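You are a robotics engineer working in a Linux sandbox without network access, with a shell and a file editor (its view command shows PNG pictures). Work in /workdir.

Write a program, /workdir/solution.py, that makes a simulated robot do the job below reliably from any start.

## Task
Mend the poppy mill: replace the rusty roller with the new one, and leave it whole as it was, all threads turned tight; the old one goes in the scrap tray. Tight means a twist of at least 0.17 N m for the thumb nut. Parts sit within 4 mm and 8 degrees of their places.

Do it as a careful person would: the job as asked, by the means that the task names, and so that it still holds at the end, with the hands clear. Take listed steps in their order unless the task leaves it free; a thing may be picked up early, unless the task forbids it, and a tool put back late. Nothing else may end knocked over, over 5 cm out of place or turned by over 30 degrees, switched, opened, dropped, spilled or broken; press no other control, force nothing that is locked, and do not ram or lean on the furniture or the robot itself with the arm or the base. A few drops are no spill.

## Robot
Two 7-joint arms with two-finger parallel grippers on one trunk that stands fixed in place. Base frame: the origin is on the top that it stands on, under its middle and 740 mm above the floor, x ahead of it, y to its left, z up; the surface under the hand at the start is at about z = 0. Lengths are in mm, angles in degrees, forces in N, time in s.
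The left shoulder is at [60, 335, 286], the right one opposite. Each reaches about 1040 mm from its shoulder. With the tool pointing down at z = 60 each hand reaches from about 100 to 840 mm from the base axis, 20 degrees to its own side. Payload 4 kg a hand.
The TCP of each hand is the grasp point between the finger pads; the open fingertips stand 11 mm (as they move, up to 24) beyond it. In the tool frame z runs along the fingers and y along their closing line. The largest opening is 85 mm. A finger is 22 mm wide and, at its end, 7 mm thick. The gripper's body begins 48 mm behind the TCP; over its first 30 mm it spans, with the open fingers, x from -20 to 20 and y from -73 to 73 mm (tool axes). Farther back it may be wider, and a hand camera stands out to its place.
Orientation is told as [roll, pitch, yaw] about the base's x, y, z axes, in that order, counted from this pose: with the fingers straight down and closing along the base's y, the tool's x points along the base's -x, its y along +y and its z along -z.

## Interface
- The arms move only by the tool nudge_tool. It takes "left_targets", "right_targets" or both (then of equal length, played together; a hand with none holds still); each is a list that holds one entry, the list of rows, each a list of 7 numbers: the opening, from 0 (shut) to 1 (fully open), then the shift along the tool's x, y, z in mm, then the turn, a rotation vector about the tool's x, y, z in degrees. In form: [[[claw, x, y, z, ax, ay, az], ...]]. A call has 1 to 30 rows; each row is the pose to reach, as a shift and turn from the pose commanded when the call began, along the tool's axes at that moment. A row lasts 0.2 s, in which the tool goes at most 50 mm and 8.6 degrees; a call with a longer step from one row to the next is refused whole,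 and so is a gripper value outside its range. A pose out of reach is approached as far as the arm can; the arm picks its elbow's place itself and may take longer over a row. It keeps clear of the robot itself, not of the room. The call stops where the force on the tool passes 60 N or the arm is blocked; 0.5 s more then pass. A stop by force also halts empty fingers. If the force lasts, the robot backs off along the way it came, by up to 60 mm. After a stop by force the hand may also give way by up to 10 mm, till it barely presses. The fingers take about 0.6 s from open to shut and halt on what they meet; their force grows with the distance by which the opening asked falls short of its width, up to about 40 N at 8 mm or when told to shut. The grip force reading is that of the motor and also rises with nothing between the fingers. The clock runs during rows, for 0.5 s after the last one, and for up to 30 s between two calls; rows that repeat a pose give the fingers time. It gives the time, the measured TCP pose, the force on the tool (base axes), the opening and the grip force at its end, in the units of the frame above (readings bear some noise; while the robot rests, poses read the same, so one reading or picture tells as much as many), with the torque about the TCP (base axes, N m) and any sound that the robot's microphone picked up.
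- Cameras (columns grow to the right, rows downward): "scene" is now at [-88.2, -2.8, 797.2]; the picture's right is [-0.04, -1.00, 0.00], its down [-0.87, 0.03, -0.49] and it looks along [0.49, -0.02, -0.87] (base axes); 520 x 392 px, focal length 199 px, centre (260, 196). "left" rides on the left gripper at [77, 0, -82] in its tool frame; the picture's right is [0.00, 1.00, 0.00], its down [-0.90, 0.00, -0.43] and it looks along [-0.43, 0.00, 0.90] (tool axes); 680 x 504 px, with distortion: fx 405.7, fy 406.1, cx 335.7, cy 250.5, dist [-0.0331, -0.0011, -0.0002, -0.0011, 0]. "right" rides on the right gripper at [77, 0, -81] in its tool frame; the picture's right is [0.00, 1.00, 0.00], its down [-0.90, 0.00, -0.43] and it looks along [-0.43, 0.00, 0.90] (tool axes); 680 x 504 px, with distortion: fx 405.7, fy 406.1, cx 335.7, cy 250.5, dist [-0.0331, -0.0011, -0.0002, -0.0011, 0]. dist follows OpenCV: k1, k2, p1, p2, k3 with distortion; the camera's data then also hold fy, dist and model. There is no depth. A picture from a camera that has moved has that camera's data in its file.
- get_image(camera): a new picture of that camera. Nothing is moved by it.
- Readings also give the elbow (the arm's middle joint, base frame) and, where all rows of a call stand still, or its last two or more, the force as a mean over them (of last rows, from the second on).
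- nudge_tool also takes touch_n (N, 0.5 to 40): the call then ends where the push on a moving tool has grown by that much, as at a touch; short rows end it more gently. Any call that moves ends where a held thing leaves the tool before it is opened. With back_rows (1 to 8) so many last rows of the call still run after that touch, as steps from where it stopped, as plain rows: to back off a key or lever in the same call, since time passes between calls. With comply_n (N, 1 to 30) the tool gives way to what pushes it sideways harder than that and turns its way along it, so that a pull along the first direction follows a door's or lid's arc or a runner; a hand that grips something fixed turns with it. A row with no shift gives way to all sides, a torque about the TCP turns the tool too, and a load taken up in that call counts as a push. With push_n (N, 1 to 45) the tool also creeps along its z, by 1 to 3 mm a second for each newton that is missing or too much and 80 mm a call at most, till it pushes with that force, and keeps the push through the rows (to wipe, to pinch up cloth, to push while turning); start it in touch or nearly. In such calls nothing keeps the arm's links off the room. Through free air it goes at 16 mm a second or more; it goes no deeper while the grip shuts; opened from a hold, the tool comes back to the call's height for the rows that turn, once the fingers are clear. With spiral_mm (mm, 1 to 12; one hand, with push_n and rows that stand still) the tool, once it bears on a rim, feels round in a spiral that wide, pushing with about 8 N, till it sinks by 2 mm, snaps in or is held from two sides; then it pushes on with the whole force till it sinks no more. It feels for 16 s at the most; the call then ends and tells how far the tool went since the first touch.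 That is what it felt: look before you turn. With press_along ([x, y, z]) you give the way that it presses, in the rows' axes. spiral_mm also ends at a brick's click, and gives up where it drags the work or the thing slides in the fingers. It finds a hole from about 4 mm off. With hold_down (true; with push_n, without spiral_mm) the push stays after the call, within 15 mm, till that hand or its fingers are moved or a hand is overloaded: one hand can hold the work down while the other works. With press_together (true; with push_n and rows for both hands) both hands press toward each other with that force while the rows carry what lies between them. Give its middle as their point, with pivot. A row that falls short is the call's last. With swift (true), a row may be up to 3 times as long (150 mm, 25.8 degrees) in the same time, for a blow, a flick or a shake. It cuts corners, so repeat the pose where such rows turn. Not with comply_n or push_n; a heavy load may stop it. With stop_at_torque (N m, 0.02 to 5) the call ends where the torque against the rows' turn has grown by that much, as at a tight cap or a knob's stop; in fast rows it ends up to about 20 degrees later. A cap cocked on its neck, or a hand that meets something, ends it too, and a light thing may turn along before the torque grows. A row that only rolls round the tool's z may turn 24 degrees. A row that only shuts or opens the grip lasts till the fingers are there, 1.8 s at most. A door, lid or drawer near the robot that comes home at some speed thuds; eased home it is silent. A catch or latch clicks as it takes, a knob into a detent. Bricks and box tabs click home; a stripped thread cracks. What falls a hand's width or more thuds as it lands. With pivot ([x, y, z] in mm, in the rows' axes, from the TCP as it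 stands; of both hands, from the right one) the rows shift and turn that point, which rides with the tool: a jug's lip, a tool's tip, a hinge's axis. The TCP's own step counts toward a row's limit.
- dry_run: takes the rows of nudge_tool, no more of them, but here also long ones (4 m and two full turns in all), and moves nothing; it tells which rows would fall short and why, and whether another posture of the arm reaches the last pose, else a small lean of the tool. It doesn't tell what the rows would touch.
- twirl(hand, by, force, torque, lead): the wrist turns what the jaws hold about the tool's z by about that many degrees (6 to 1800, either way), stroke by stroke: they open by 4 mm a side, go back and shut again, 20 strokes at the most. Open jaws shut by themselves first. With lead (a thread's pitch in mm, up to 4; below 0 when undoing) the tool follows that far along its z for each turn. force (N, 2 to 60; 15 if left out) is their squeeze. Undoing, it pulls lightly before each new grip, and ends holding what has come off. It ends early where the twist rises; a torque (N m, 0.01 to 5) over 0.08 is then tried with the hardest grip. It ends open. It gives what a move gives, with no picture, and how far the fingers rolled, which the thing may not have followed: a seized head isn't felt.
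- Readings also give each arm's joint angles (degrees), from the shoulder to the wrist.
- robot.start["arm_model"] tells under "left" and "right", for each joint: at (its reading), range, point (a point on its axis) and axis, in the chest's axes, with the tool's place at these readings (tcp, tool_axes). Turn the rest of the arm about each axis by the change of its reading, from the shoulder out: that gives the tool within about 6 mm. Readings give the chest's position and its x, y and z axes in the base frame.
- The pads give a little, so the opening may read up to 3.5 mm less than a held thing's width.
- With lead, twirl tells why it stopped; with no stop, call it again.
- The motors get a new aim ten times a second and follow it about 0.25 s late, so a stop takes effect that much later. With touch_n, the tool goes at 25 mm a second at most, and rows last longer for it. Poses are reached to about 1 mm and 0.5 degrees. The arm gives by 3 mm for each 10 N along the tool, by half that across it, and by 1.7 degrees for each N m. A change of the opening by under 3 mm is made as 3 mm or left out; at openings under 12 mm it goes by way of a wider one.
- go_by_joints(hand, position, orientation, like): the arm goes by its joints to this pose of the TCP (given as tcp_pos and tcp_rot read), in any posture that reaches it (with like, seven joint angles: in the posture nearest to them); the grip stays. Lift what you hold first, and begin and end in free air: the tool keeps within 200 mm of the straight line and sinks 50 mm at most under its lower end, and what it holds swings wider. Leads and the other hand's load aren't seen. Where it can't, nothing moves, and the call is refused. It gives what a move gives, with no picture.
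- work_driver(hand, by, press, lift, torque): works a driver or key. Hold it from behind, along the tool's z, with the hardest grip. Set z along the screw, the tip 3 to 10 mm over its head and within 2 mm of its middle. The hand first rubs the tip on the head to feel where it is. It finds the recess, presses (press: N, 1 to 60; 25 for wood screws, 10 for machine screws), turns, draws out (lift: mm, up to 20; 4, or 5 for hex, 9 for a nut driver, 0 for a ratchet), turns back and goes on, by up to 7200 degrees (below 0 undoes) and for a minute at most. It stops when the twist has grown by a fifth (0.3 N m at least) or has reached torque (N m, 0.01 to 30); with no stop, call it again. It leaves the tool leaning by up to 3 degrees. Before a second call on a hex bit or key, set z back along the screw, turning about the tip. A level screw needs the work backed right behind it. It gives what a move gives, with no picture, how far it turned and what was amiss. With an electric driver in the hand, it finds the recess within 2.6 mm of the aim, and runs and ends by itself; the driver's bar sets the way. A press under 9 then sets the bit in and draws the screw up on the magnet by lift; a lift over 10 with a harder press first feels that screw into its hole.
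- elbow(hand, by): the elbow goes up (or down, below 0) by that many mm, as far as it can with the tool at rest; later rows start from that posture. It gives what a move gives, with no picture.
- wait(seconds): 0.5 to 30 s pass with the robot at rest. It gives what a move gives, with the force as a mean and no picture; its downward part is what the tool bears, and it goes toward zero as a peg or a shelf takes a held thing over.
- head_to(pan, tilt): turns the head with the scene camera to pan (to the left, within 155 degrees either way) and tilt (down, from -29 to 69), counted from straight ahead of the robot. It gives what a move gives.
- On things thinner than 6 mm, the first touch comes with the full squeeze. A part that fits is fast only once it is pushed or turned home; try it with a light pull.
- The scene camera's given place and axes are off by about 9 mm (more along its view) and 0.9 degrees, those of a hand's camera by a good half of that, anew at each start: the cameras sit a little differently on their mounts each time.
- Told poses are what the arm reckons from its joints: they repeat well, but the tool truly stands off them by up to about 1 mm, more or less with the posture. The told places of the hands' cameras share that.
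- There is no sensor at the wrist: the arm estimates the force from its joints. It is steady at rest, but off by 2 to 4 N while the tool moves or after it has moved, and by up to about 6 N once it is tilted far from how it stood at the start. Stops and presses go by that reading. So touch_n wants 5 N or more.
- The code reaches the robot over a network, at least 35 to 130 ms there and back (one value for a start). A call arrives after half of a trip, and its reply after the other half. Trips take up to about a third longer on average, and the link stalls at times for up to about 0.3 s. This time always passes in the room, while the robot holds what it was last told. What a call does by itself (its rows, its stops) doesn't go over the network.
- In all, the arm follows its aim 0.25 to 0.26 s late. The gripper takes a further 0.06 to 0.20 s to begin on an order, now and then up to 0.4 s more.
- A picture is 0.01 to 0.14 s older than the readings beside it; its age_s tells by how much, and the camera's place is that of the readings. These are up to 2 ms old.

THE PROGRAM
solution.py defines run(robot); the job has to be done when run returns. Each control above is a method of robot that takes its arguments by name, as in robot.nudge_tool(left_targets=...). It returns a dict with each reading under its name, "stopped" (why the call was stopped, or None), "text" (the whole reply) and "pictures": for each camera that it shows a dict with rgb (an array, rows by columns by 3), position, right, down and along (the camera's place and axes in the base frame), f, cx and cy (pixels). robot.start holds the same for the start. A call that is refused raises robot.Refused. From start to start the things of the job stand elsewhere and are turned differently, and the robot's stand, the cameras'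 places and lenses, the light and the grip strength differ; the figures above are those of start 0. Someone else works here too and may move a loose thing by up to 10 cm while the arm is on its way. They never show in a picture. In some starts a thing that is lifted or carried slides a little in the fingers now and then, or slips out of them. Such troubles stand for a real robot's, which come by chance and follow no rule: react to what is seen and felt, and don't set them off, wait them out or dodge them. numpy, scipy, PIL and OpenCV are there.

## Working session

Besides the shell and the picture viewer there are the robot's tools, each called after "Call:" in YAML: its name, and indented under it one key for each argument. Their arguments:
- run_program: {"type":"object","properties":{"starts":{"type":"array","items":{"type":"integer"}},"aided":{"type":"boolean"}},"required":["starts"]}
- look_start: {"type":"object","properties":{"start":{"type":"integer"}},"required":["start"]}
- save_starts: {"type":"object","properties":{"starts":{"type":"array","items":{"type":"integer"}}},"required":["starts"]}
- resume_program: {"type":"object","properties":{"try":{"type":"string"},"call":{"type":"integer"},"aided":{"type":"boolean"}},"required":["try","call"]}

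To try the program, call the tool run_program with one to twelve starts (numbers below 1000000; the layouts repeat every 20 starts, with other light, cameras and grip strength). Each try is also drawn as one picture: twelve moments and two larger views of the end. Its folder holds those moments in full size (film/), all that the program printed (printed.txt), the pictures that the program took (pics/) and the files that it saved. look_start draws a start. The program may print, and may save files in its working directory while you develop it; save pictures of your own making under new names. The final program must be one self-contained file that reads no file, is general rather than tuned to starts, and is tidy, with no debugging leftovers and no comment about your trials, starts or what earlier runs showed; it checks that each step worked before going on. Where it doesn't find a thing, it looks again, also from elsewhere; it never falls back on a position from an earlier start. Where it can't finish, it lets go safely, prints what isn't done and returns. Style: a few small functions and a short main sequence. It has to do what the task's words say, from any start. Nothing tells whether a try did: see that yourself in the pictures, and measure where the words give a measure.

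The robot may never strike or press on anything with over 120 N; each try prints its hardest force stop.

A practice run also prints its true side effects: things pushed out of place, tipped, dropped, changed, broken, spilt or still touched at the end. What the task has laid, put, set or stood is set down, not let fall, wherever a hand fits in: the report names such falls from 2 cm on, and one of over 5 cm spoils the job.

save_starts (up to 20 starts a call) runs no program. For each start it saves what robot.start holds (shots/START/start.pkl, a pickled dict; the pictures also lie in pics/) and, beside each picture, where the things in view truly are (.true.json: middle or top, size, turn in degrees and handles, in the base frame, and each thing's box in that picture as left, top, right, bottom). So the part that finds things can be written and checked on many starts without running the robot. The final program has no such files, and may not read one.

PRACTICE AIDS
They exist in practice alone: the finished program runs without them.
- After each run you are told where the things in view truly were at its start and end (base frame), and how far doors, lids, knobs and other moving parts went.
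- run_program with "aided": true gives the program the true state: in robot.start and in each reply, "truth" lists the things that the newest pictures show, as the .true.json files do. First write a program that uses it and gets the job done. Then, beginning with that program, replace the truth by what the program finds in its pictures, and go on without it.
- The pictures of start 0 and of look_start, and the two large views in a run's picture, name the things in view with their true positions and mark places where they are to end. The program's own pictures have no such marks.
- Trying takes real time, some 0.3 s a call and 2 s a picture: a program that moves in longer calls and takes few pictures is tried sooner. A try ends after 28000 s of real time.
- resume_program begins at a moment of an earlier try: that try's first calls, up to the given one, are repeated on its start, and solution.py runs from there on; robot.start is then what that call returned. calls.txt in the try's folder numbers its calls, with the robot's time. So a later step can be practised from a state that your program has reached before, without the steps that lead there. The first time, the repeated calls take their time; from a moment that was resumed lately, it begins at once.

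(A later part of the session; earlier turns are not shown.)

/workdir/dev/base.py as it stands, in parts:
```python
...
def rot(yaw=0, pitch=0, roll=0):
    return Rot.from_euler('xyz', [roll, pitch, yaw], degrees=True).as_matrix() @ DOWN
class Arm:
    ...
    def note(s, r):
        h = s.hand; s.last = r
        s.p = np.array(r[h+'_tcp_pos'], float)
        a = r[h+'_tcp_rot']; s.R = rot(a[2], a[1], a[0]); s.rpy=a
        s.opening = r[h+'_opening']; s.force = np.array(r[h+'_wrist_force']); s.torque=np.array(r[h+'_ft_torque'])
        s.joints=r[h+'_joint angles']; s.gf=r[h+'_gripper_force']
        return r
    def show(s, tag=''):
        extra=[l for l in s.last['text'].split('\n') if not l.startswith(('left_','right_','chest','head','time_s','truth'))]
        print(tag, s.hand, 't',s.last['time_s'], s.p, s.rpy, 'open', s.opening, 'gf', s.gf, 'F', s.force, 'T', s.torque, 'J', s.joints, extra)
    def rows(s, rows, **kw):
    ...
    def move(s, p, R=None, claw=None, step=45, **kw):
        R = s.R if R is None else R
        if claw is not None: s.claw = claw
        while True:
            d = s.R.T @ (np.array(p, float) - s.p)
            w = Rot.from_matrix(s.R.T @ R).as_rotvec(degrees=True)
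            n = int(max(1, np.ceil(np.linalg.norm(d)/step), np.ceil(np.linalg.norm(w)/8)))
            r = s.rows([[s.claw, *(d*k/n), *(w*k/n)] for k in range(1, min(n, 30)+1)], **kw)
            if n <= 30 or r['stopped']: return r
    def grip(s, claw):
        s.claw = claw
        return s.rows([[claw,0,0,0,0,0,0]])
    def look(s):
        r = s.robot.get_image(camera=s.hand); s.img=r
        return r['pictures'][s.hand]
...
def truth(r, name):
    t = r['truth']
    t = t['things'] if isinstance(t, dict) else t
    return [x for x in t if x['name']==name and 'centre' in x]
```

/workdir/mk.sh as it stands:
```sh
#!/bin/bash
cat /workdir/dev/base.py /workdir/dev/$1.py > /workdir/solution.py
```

View /workdir/pics/m.png

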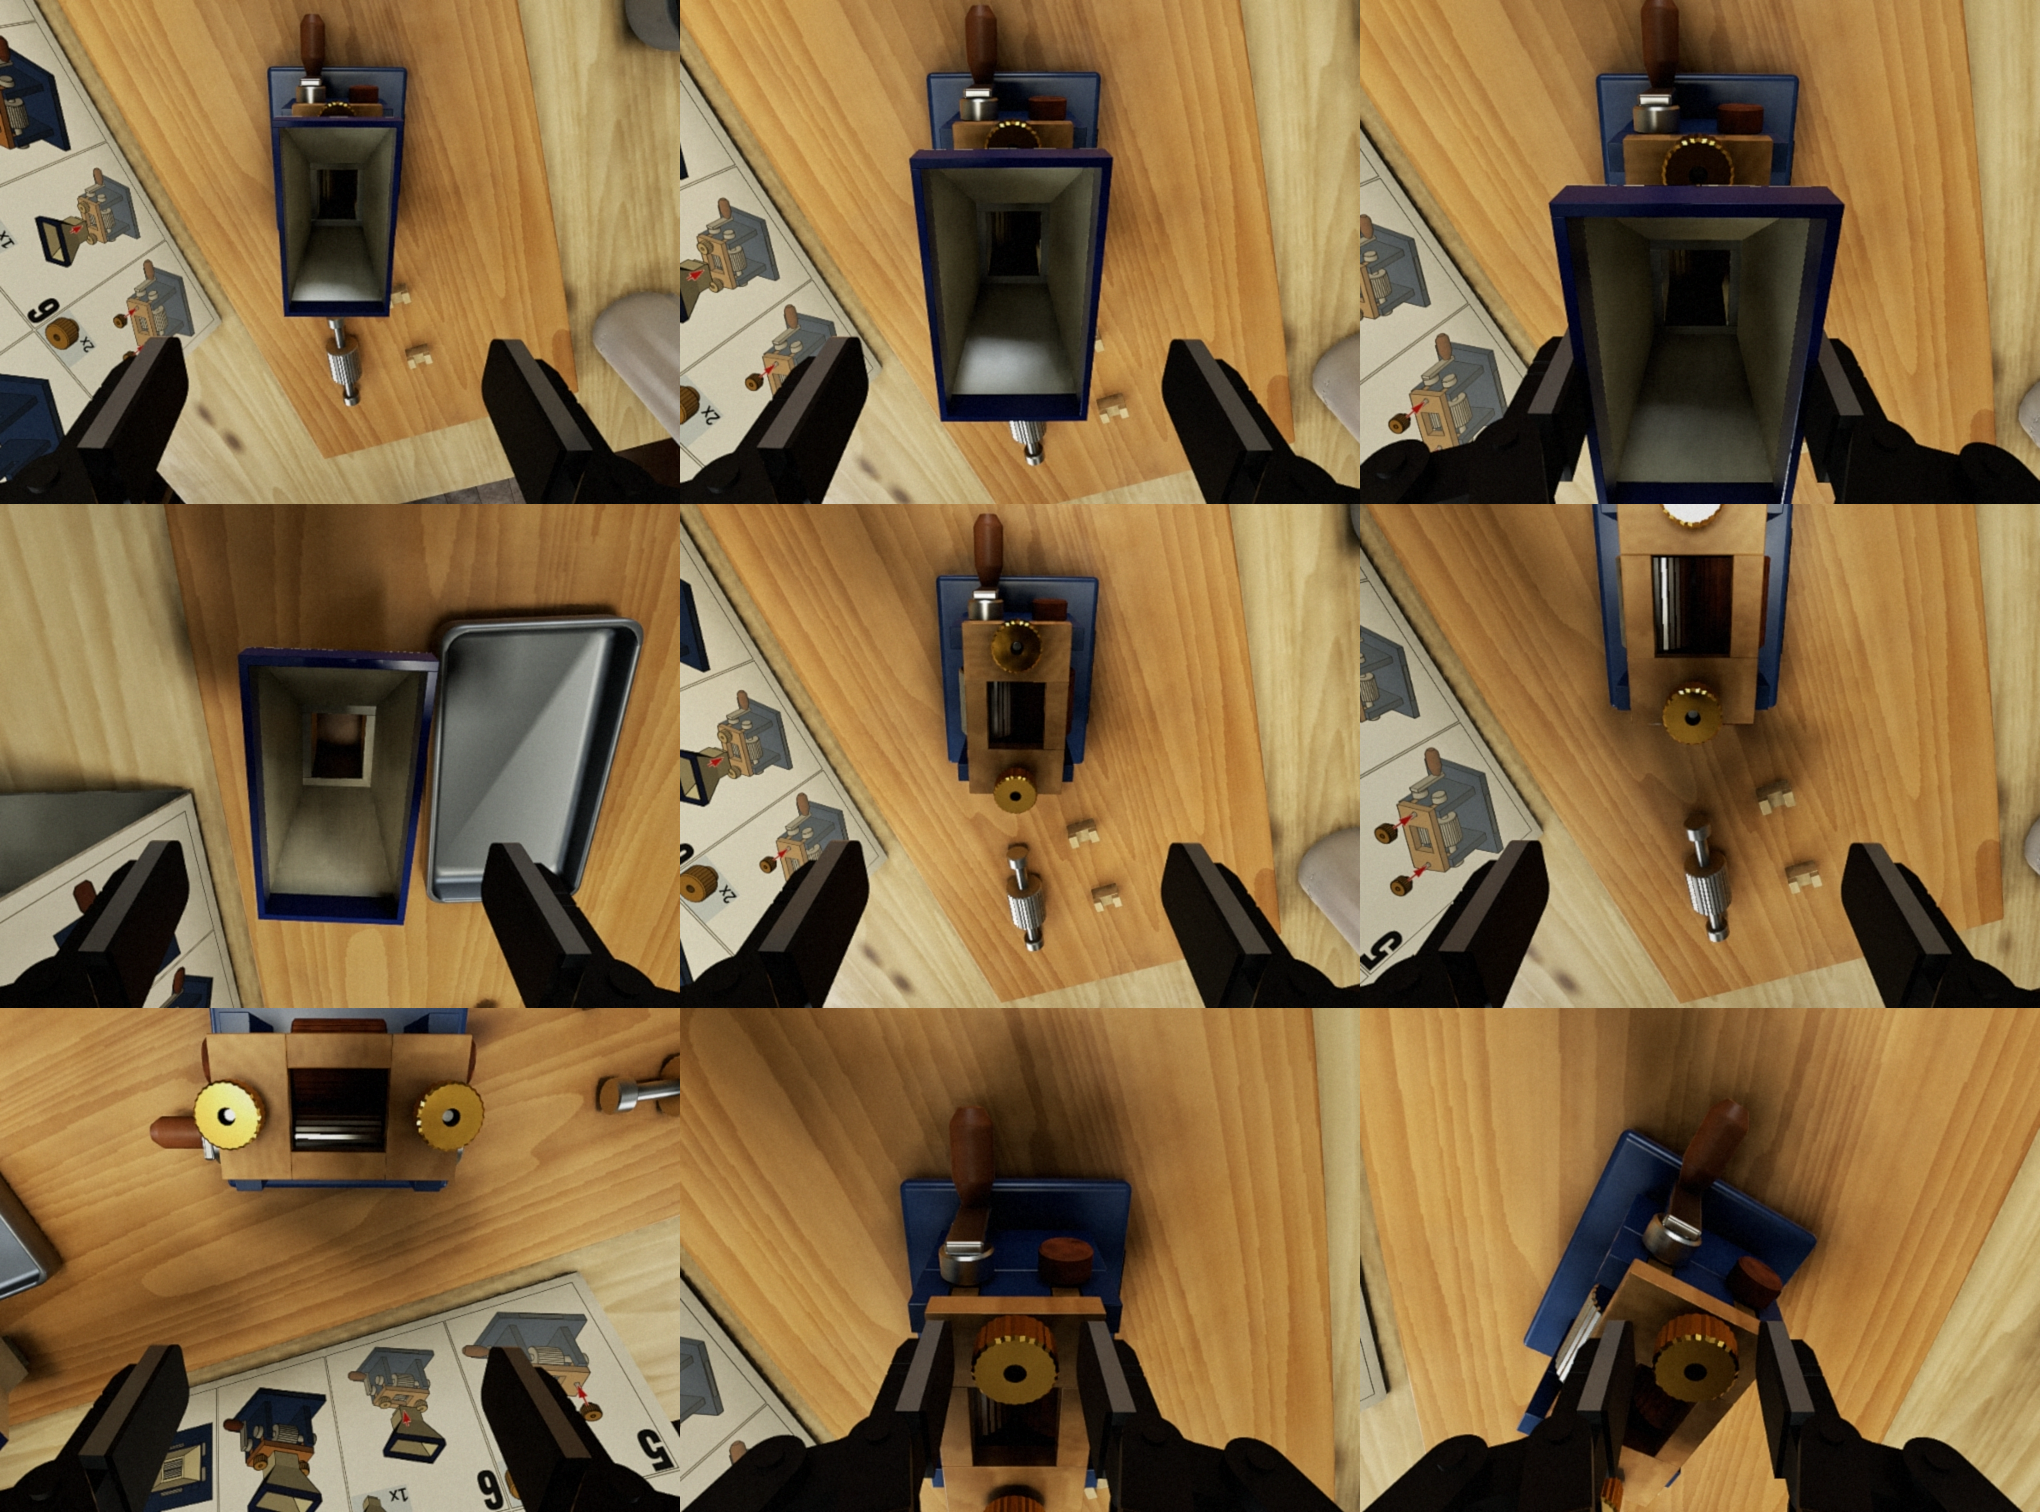

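```bash
cd /workdir; python3 - <<'E'
s=open('dev/base.py').read()
s=s.replace("for k in range(1, min(n, 30)+1)], **kw)\n            if n <= 30","for k in [*range(1, min(n, 29)+1), min(n,29)]], **kw)\n            if n <= 29")
s=s.replace("'J', s.joints, extra)","'J', np.round(s.joints).astype(int), [e for e in extra if 'joints allow' not in e])")
open('dev/base.py','w').write(s)
E
cat > dev/e3.py <<'E'
def tr(R,n): print([(t['centre'],t['yaw'],t['tilt'],t['foot_top_z']) for t in truth(R.img,n)])
def run(robot):
    L, R = Arm(robot,'left'), Arm(robot,'right')
    th=-111; c = np.array([306,30,0.]); u=np.array([np.cos(np.radians(th)),np.sin(np.radians(th)),0]); v=np.array([-u[1],u[0],0]); Z=np.array([0,0,1.])
    L.move([350,400,350], rot(60)); L.show()
    Rm=rot(th)
    R.move(c+Z*290,Rm); R.show(); R.look()
    R.move(c+Z*180,Rm)
    R.grip(0)
    R.move(c+Z*195,Rm,step=5)
    R.move(c+Z*240,Rm)
    P=np.array([410,-350,0.])
    R.move(P+Z*240,rot(-90)); R.move(P+Z*105,rot(-90)); R.show()
    R.move(P+Z*90,rot(-90),touch_n=5,step=1.5); R.show('touch')
    R.grip(1); R.show()
    R.move(P+Z*240,rot(-90)); R.look(); tr(R,'poppy hopper')
    for sg,P in ((1,[230,-120,0]),(-1,[300,-150,0])):
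        n=c+u*41*sg; P=np.array(P)
        R.move(n+Z*170,Rm,claw=0.45); R.look(); R.move(n+Z*133.5,Rm); R.show(); R.look()
        for k in range(8):
            R.note(robot.twirl(hand='right',by=-1800,force=30,torque=0.6,lead=-1.0)); R.show('twirl'); R.look(); tr(R,'thumb nut')
            if R.opening<28: break
        R.claw=0
        R.move(R.p+Z*25,step=10); R.show(); R.look()
        R.move(P+Z*170,rot(-90)); R.move(P+Z*50,rot(-90)); R.show()
        R.move(P+Z*35,rot(-90),touch_n=5,step=1.5); R.show('touch'); R.look()
        R.grip(.5); R.show(); R.look()
        R.move(P+Z*100,rot(-90)); R.look(); tr(R,'thumb nut')
        R.move(P+Z*170,rot(-90)); R.look()
    R.move(c+Z*200,Rm,claw=1); R.look()
    R.move(c+Z*114,Rm,claw=.85); R.look()
    R.grip(0); R.show('bridge'); R.look()
    R.move(c+Z*144,Rm,step=4); R.show('lift'); R.look()
    R.move(c+Z*190,Rm)
    P=np.array([410,-200,0.])
    R.move(P+Z*190,rot(-90)); R.move(P+Z*55,rot(-90)); R.show()
    R.move(P+Z*40,rot(-90),touch_n=5,step=1.5); R.show('touch'); R.look()
    R.grip(.85); R.show()
    R.move(P+Z*120,rot(-90)); R.look(); tr(R,'bearing bridge')
    R.move(P+Z*200,rot(-90),claw=1); R.look()
    R.move(c+Z*200,Rm); R.look()
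    R.move(c+Z*160+u*30,Rm); R.look()
    R.move(c+Z*180+v*30,rot(th+90)); R.show(); R.look()
    R.move(c+Z*150-v*17.5,rot(th+90)); R.show(); R.look()
E
./mk.sh e3
```

```text
(no output)
```

Call:
run_program:
  starts: [0]
  aided: true

```text
start 0: the program did not end by itself; ended at 11697 s after 12021 calls; force stops 0; side effects: mill nut1 is still touched; picture: runs/006_start0/film.png
truly, at the start (base frame, mm): poppy mill stand middle [306.0, 30.0, 66.0], turned -111.0 degrees; crank roller middle [315.0, 3.0, 64.0], turned -111.0 degrees; roller middle [374.0, 234.0, 31.0], turned -101.0 degrees; bearing bridge middle [306.0, 30.0, 94.0], turned -111.0 degrees; poppy hopper middle [306.0, 30.0, 141.0], turned -111.0 degrees; thumb nut middle [321.0, 69.0, 114.0], turned -111.0 degrees; rusty roller middle [290.0, 36.0, 76.0], turned -111.0 degrees; scrap tray top [303.0, -277.0, 18.0], turned -90.0 degrees; poppy mill leaflet middle [585.0, -50.0, 133.0], turned -90.0 degrees; scrap tray middle [303.0, -277.0, 25.0], turned -90.0 degrees; poppy mill board middle [301.0, -12.0, 17.0], turned -90.0 degrees
truly, at the end (base frame, mm): poppy mill stand middle [306.0, 30.0, 66.0], turned -111.0 degrees; crank roller middle [315.0, 3.0, 64.0], turned -111.0 degrees; roller middle [371.0, 235.0, 31.0], turned -101.0 degrees; bearing bridge middle [306.0, 30.0, 94.0], turned -111.0 degrees; poppy hopper middle [411.0, -350.0, 58.0], turned -90.0 degrees; thumb nut middle [321.0, 68.0, 114.0], turned -111.0 degrees; thumb nut middle [129.0, -113.0, 85.0], turned -177.0 degrees; rusty roller middle [290.0, 36.0, 76.0], turned -111.0 degrees; poppy mill board middle [301.0, -12.0, 17.0], turned -90.0 degrees; scrap tray middle [303.0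, -277.0, 25.0], turned -90.0 degrees
 left t 2.4 [349.9 400.1 350.4] [-0.1, 0.0, 59.8] open 85.2 gf 0.1 F [-1.2 -1.2 -1.5] T [ 0.09 -0.26  0.09] J [-29  -1 -15 100   0  82 135] []
 right t 5.9 [306.2  30.4 290.2] [-0.2, -0.1, -111.0] open 85.2 gf 0.1 F [ 0.9 -1.6  1.5] T [ 0.17  0.28 -0.05] J [ 38  21 -25  86   9  75   5] []
 right t 15.8 [ 410.2 -349.2  105.3] [0.1, 0.0, -90.1] open 58.0 gf 39.7 F [ 0.7 -1.2 -0.2] T [ 0.3   0.3  -0.22] J [-11  24 -10 121   7  36  86] []
touch right t 18.1 [ 410.6 -349.3   97. ] [0.1, 0.0, -90.1] open 58.0 gf 38.8 F [-0.1 -0.8  1.3] T [ 0.04  0.12 -0.07] J [-11  25 -10 121   7  34  86] ["stopped in row 9 (right hand): the force on the tool changed by as much as was asked; the commanded pose now lies on the row's line, as far along as the tool got"]
 right t 19.4 [ 410.7 -349.3   97. ] [0.1, 0.0, -90.1] open 84.8 gf 0.0 F [ 0.  -1.   0.9] T [ 0.    0.13 -0.08] J [-11  25 -10 121   7  34  86] []
[([411.0, -350.0, 58.0], -90.0, 0, [14.0, 101.0])]
 right t 24.6 [290.9  -8.4 133.6] [-0.2, 0.1, -111.0] open 38.5 gf 0.0 F [-0.1 -1.3  0.6] T [ 0.06  0.21 -0.11] J [ 38  27 -22 110  13  45   2] []
twirl right t 101.4 [292.1  -9.  138.6] [0.9, -0.1, 98.1] open 38.0 gf 0.1 F [-0.1 -1.2 -0.2] T [ 0.34  0.12 -0.03] J [  8  52 -78 108  54  69 172] ['fingers rolled: -930.0', 'strokes: 6']
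[([321.0, 68.0, 114.0], -111.0, 0, [106.0, 123.0]), ([292.0, -8.0, 117.0], 99.0, 0, [109.0, 126.0])]
twirl right t 171.0 [291.4  -8.2 142.4] [0.2, 0.3, 98.2] open 38.0 gf 0.0 F [ 0.  -0.5  0.7] T [ 0.09  0.22 -0.03] J [  9  51 -78 108  54  70 172] ['fingers rolled: -720.0', 'strokes: 5']
[([321.0, 68.0, 114.0], -111.0, 0, [106.0, 123.0]), ([292.0, -8.0, 119.0], 98.0, 0, [111.0, 128.0])]
twirl right t 239.4 [290.9  -8.6 151.5] [-0.2, -0.3, 97.6] open 24.8 gf 39.8 F [-0.2 -1.2 -0.6] T [ 0.23 -0.04 -0.16] J [  8  51 -81 108  54  72 170] ['fingers rolled: -720.0', 'strokes: 5', 'stopped: it has come off its thread and is still held']
[([321.0, 68.0, 114.0], -111.0, 0, [106.0, 123.0]), ([292.0, -8.0, 126.0], 97.0, 0, [118.0, 135.0])]
 right t 240.8 [290.5  -9.  176. ] [-0.2, -0.3, 97.6] open 24.8 gf 39.3 F [-0.2 -1.2 -0.6] T [ 0.23  0.14 -0.1 ] J [  7  52 -86 106  54  77 170] []
 right t 243.6 [278.1 -28.4 175. ] [-0.3, -0.1, 128.0] open 24.8 gf 39.9 F [ 0.9 -1.  -0.4] T [ 0.2   0.34 -0.22] J [  16   84 -122  111   72  118  175] ['right hand out of reach, approached as far as the arm can: row 1 (row 1: joint 6, 7 at its end (1 is at the shoulder); short by 8.0 mm and 8.0 degrees)']
```

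```bash
cd /workdir; sed -n 1,30p runs/006_start0/calls.txt | cut -c1-200; ls runs/006_start0/pics/*png
```

```text
1 2.4 s nudge_tool
2 5.9 s nudge_tool
3 6.0 s get_image
4 7.3 s nudge_tool
5 9.0 s nudge_tool
6 10.6 s nudge_tool
7 11.7 s nudge_tool
8 14.4 s nudge_tool
9 15.8 s nudge_tool
10 18.1 s nudge_tool
11 19.4 s nudge_tool
12 20.9 s nudge_tool
13 21.0 s get_image
14 23.6 s nudge_tool
15 23.6 s get_image
16 24.6 s nudge_tool
17 24.6 s get_image
18 101.4 s twirl
19 101.5 s get_image
20 171.0 s twirl
21 171.1 s get_image
22 239.4 s twirl
23 239.5 s get_image
24 240.8 s nudge_tool
25 240.9 s get_image
26 242.8 s nudge_tool
27 243.6 s nudge_tool
28 244.9 s nudge_tool
29 246.3 s nudge_tool
30 247.6 s nudge_tool
runs/006_start0/pics/000_left.png
runs/006_start0/pics/000_right.png
runs/006_start0/pics/000_scene.png
runs/006_start0/pics/004_right.png
runs/006_start0/pics/016_right.png
runs/006_start0/pics/019_right.png
runs/006_start0/pics/021_right.png
runs/006_start0/pics/024_right.png
runs/006_start0/pics/027_right.png
runs/006_start0/pics/030_right.png
runs/006_start0/pics/032_right.png
```

```bash
cd /workdir; ls -l --time-style=full-iso runs/00[3-6]*/{solution.py,calls.txt,film.png,printed.txt} dev/; ls -l --time-style=full-iso runs/005_start0/pics/*png runs/006_start0/pics/*png | cut -c30-; cat runs/005_start0/calls.txt | tail -5
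```

```text
-rw-r--r-- 1 agent agent      56 1970-01-01 00:00:00.000000000 +0000 runs/003_start0/calls.txt
-rw-r--r-- 1 agent agent  947790 1970-01-01 00:00:00.000000000 +0000 runs/003_start0/film.png
-rw-r--r-- 1 agent agent    3112 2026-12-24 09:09:39.997853468 +0000 runs/003_start0/printed.txt
-rw-r--r-- 1 agent agent    2983 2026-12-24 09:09:32.946179486 +0000 runs/003_start0/solution.py
-rw-r--r-- 1 agent agent     372 1970-01-01 00:00:00.000000000 +0000 runs/004_start0/calls.txt
-rw-r--r-- 1 agent agent 1188112 1970-01-01 00:00:00.000000000 +0000 runs/004_start0/film.png
-rw-r--r-- 1 agent agent    3711 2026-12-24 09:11:08.741857211 +0000 runs/004_start0/printed.txt
-rw-r--r-- 1 agent agent    2955 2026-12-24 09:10:30.751888451 +0000 runs/004_start0/solution.py
-rw-r--r-- 1 agent agent     767 1970-01-01 00:00:00.000000000 +0000 runs/005_start0/calls.txt
-rw-r--r-- 1 agent agent 1367951 1970-01-01 00:00:00.000000000 +0000 runs/005_start0/film.png
-rw-r--r-- 1 agent agent    3652 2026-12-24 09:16:19.981870339 +0000 runs/005_start0/printed.txt
-rw-r--r-- 1 agent agent    3423 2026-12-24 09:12:41.066060349 +0000 runs/005_start0/solution.py
-rw-r--r-- 1 agent agent  302361 1970-01-01 00:00:00.000000000 +0000 runs/006_start0/calls.txt
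-rw-r--r-- 1 agent agent 1244535 1970-01-01 00:00:00.000000000 +0000 runs/006_start0/film.png
-rw-r--r-- 1 agent agent    2487 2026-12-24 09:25:22.038883859 +0000 runs/006_start0/printed.txt
-rw-r--r-- 1 agent agent    4504 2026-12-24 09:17:58.823131987 +0000 runs/006_start0/solution.py

dev/:
total 16
-rw-r--r-- 1 agent agent 2333 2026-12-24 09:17:19.423852196 +0000 base.py
-rw-r--r-- 1 agent agent  698 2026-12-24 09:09:56.059409607 +0000 e1.py
-rw-r--r-- 1 agent agent 1166 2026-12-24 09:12:08.954436811 +0000 e2.py
-rw-r--r-- 1 agent agent 2171 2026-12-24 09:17:19.427337789 +0000 e3.py
56 1970-01-01 00:00:00.000000000 +0000 runs/005_start0/pics/000_left.png
35 1970-01-01 00:00:00.000000000 +0000 runs/005_start0/pics/000_right.png
20 1970-01-01 00:00:00.000000000 +0000 runs/005_start0/pics/000_scene.png
92 1970-01-01 00:00:00.000000000 +0000 runs/005_start0/pics/005_right.png
31 1970-01-01 00:00:00.000000000 +0000 runs/005_start0/pics/007_right.png
16 1970-01-01 00:00:00.000000000 +0000 runs/005_start0/pics/009_right.png
46 1970-01-01 00:00:00.000000000 +0000 runs/005_start0/pics/011_right.png
79 1970-01-01 00:00:00.000000000 +0000 runs/005_start0/pics/015_right.png
86 1970-01-01 00:00:00.000000000 +0000 runs/005_start0/pics/032_right.png
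96 1970-01-01 00:00:00.000000000 +0000 runs/005_start0/pics/035_right.png
98 1970-01-01 00:00:00.000000000 +0000 runs/005_start0/pics/037_right.png
47 1970-01-01 00:00:00.000000000 +0000 runs/005_start0/pics/040_right.png
53 1970-01-01 00:00:00.000000000 +0000 runs/005_start0/pics/043_right.png
22 1970-01-01 00:00:00.000000000 +0000 runs/005_start0/pics/046_right.png
56 1970-01-01 00:00:00.000000000 +0000 runs/006_start0/pics/000_left.png
35 1970-01-01 00:00:00.000000000 +0000 runs/006_start0/pics/000_right.png
20 1970-01-01 00:00:00.000000000 +0000 runs/006_start0/pics/000_scene.png
18 1970-01-01 00:00:00.000000000 +0000 runs/006_start0/pics/004_right.png
02 1970-01-01 00:00:00.000000000 +0000 runs/006_start0/pics/016_right.png
98 1970-01-01 00:00:00.000000000 +0000 runs/006_start0/pics/019_right.png
16 1970-01-01 00:00:00.000000000 +0000 runs/006_start0/pics/021_right.png
32 1970-01-01 00:00:00.000000000 +0000 runs/006_start0/pics/024_right.png
89 1970-01-01 00:00:00.000000000 +0000 runs/006_start0/pics/027_right.png
00 1970-01-01 00:00:00.000000000 +0000 runs/006_start0/pics/030_right.png
02 1970-01-01 00:00:00.000000000 +0000 runs/006_start0/pics/032_right.png
34 45.0 s nudge_tool
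35 45.8 s nudge_tool
36 45.9 s get_image
37 115.7 s twirl
38 115.8 s get_image
```

```bash
cd /workdir; cat > dev/base.py <<'E'
import numpy as np, cv2, pickle, time
from scipy.spatial.transform import Rotation as Rot
DOWN = np.diag([-1.0, 1.0, -1.0]); Z=np.array([0,0,1.])
T0=time.time(); LIMIT=1200; LOG=[]
def rot(yaw=0, pitch=0, roll=0):
    return Rot.from_euler('xyz', [roll, pitch, yaw], degrees=True).as_matrix() @ DOWN
class Arm:
    def __init__(s, robot, hand):
        s.robot, s.hand = robot, hand
        s.shoulder=np.array([60,335 if hand=='left' else -335,286.])
        s.note(robot.start if hand+'_opening' in robot.start else robot.wait(seconds=.5)); s.claw = min(1, s.opening/85)
        if s.gf>5: s.claw=0
    def easy(s,p,yaw,period=360):
        mid=180+np.degrees(np.arctan2(p[1]-s.shoulder[1],p[0]-s.shoulder[0]))
        return mid+(yaw-mid+period/2)%period-period/2
    def mid(s,p): return s.easy(p,0,1e-3)
    def note(s, r):
        if time.time()-T0>LIMIT: raise SystemExit('real time budget')
        h = s.hand; s.last = r
        s.p = np.array(r[h+'_tcp_pos'], float)
        a = r[h+'_tcp_rot']; s.R = rot(a[2], a[1], a[0]); s.rpy=a; s.yaw=s.easy(s.p,a[2])
        s.opening = r[h+'_opening']; s.force = np.array(r[h+'_wrist_force']); s.torque=np.array(r[h+'_ft_torque'])
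        s.joints=r[h+'_joint angles']; s.gf=r[h+'_gripper_force']
        return r
    def show(s, tag=''):
        extra=[l[:90] for l in s.last['text'].split('\n') if not l.startswith(('left_','right_','chest','head','time_s','truth')) and 'joints allow' not in l]
        print(tag, s.hand[0], 't',s.last['time_s'],'rt',int(time.time()-T0), s.p, s.rpy, 'o', s.opening, 'g', s.gf, 'F', s.force, 'T', s.torque, 'J', np.round(s.joints).astype(int), extra or '')
    def rows(s, rows, **kw):
        return s.note(s.robot.nudge_tool(**{s.hand+'_targets': [[list(map(float, r)) for r in rows]]}, **kw))
    def move(s, p, yaw=None, claw=None, step=45, pitch=0, **kw):
        p=np.array(p,float); yaw=s.easy(p,s.yaw if yaw is None else yaw)
        if claw is not None: s.claw = claw
        for _ in range(3):
            a=np.array([s.yaw,s.rpy[1],s.rpy[0]]); da=np.array([yaw,pitch,0])-a; d=p-s.p
            n = int(max(1, np.ceil(np.linalg.norm(d)/step), np.ceil(np.linalg.norm(da)/8)))
            r = s.rows([[s.claw, *(s.R.T@d*k/n), *Rot.from_matrix(s.R.T@rot(*(a+da*k/n))).as_rotvec(degrees=True)] for k in [*range(1, min(n, 29)+1), min(n,29)]], **kw)
            if n <= 29 or r['stopped']: break
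        if 'reach' in r['text']: s.show('REACH')
        return r
    def roll(s,by,dz=0,claw=None,pre=(),post=(),rate=23.5,**kw):
        if claw is not None: s.claw=claw
        n=int(np.ceil(abs(by)/rate))
        return s.rows([*pre,*[[s.claw,0,0,dz*k/n,0,0,by*k/n] for k in range(1,n+1)],*post],**kw)
    def grip(s, claw):
        s.claw = claw
        return s.rows([[claw,0,0,0,0,0,0]])
    def look(s,tag=''):
        r = s.robot.get_image(camera=s.hand); s.img=r
        pic=dict(r['pictures'][s.hand]); pic.update(tag=tag,hand=s.hand,p=s.p,R=s.R,truth=r.get('truth'),opening=s.opening)
        LOG.append(pic); pickle.dump(pic,open(f'v{len(LOG):03d}_{tag}.pkl','wb'))
        return pic
def truth(r, name):
    return [x for x in r['truth'] if x['name']==name and 'centre' in x]
def tr(R,n): print('   TRUE',n,[(t['centre'],t['yaw'],t['tilt'],t['foot_top_z']) for t in truth(R.img,n)])
def flat(t): return np.array([*t['centre'][:2],0.]), t['yaw']
def axes(th): 
    u=np.array([np.cos(np.radians(th)),np.sin(np.radians(th)),0]); return u,np.array([-u[1],u[0],0])
E
cat > dev/e4.py <<'E'
LIMIT=500
def run(robot):
    L, R = Arm(robot,'left'), Arm(robot,'right')
    c,th=flat(truth(robot.start,'poppy mill stand')[0]); tray,ty=flat(truth(robot.start,'scrap tray')[0]); ro,ry=flat(truth(robot.start,'roller')[0])
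    R.move([380,-420,330],-60)
    m=L.mid(c)
    L.move(c+Z*270,m-90); L.look('cal'); L.show()
    for k in range(2): L.roll(-90,post=[[1,0,0,0,0,0,-90]]); L.look('cal'); L.show()
    ry=L.easy(ro,ry+90,180)
    L.move(ro+Z*250,ry); L.look('roller'); tr(L,'roller')
    for z in (130,90):
        ro,ry=flat(truth(L.img,'roller')[0]); ry=L.easy(ro,ry+90,180)
        L.move(ro+Z*z,ry); L.look('roller'); tr(L,'roller')
    ro,ry=flat(truth(L.img,'roller')[0]); ry=L.easy(ro,ry+90,180); z=truth(L.img,'roller')[0]['centre'][2]
    L.move(ro+Z*(z+31),ry,claw=.65); L.show(); L.grip(0); L.show('grip'); L.look('rollerheld')
    L.move(ro+Z*160); L.show(); L.look('rollerheld'); tr(L,'roller')
    L.move([380,400,200],180); L.show(); L.look('rollerheld'); tr(L,'roller')
    m=R.mid(c)
    R.move(tray+Z*250,-90); R.look('tray')
    R.move(c+Z*270,m+90); R.look('cal'); R.show()
    for k in range(2): R.roll(90,post=[[1,0,0,0,0,0,90]]); R.look('cal'); R.show()
    c,th=flat(truth(R.img,'poppy hopper')[0])
    R.move(c+Z*230,th); R.look('hopper'); tr(R,'poppy hopper'); R.move(c+Z*180,th); R.grip(0); R.look('hopperheld'); R.move(c+Z*220,th,step=15); R.show('lift')
    P=tray+[100,-20,0]
    R.move(P+Z*220,-90); R.move(P+Z*105,-90); R.look('hopperheld'); tr(R,'poppy hopper'); R.move(P+Z*90,-90,touch_n=5,step=1.5); R.show('touch'); R.grip(1)
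    R.move(P+Z*220); R.look('hopperpark'); tr(R,'poppy hopper')
    R.move(c+Z*200,th); R.look('nuts')
    L.note(R.last); L.look('rollerheld'); tr(L,'roller'); L.show()
E
./mk.sh e4
```

```text
(no output)
```

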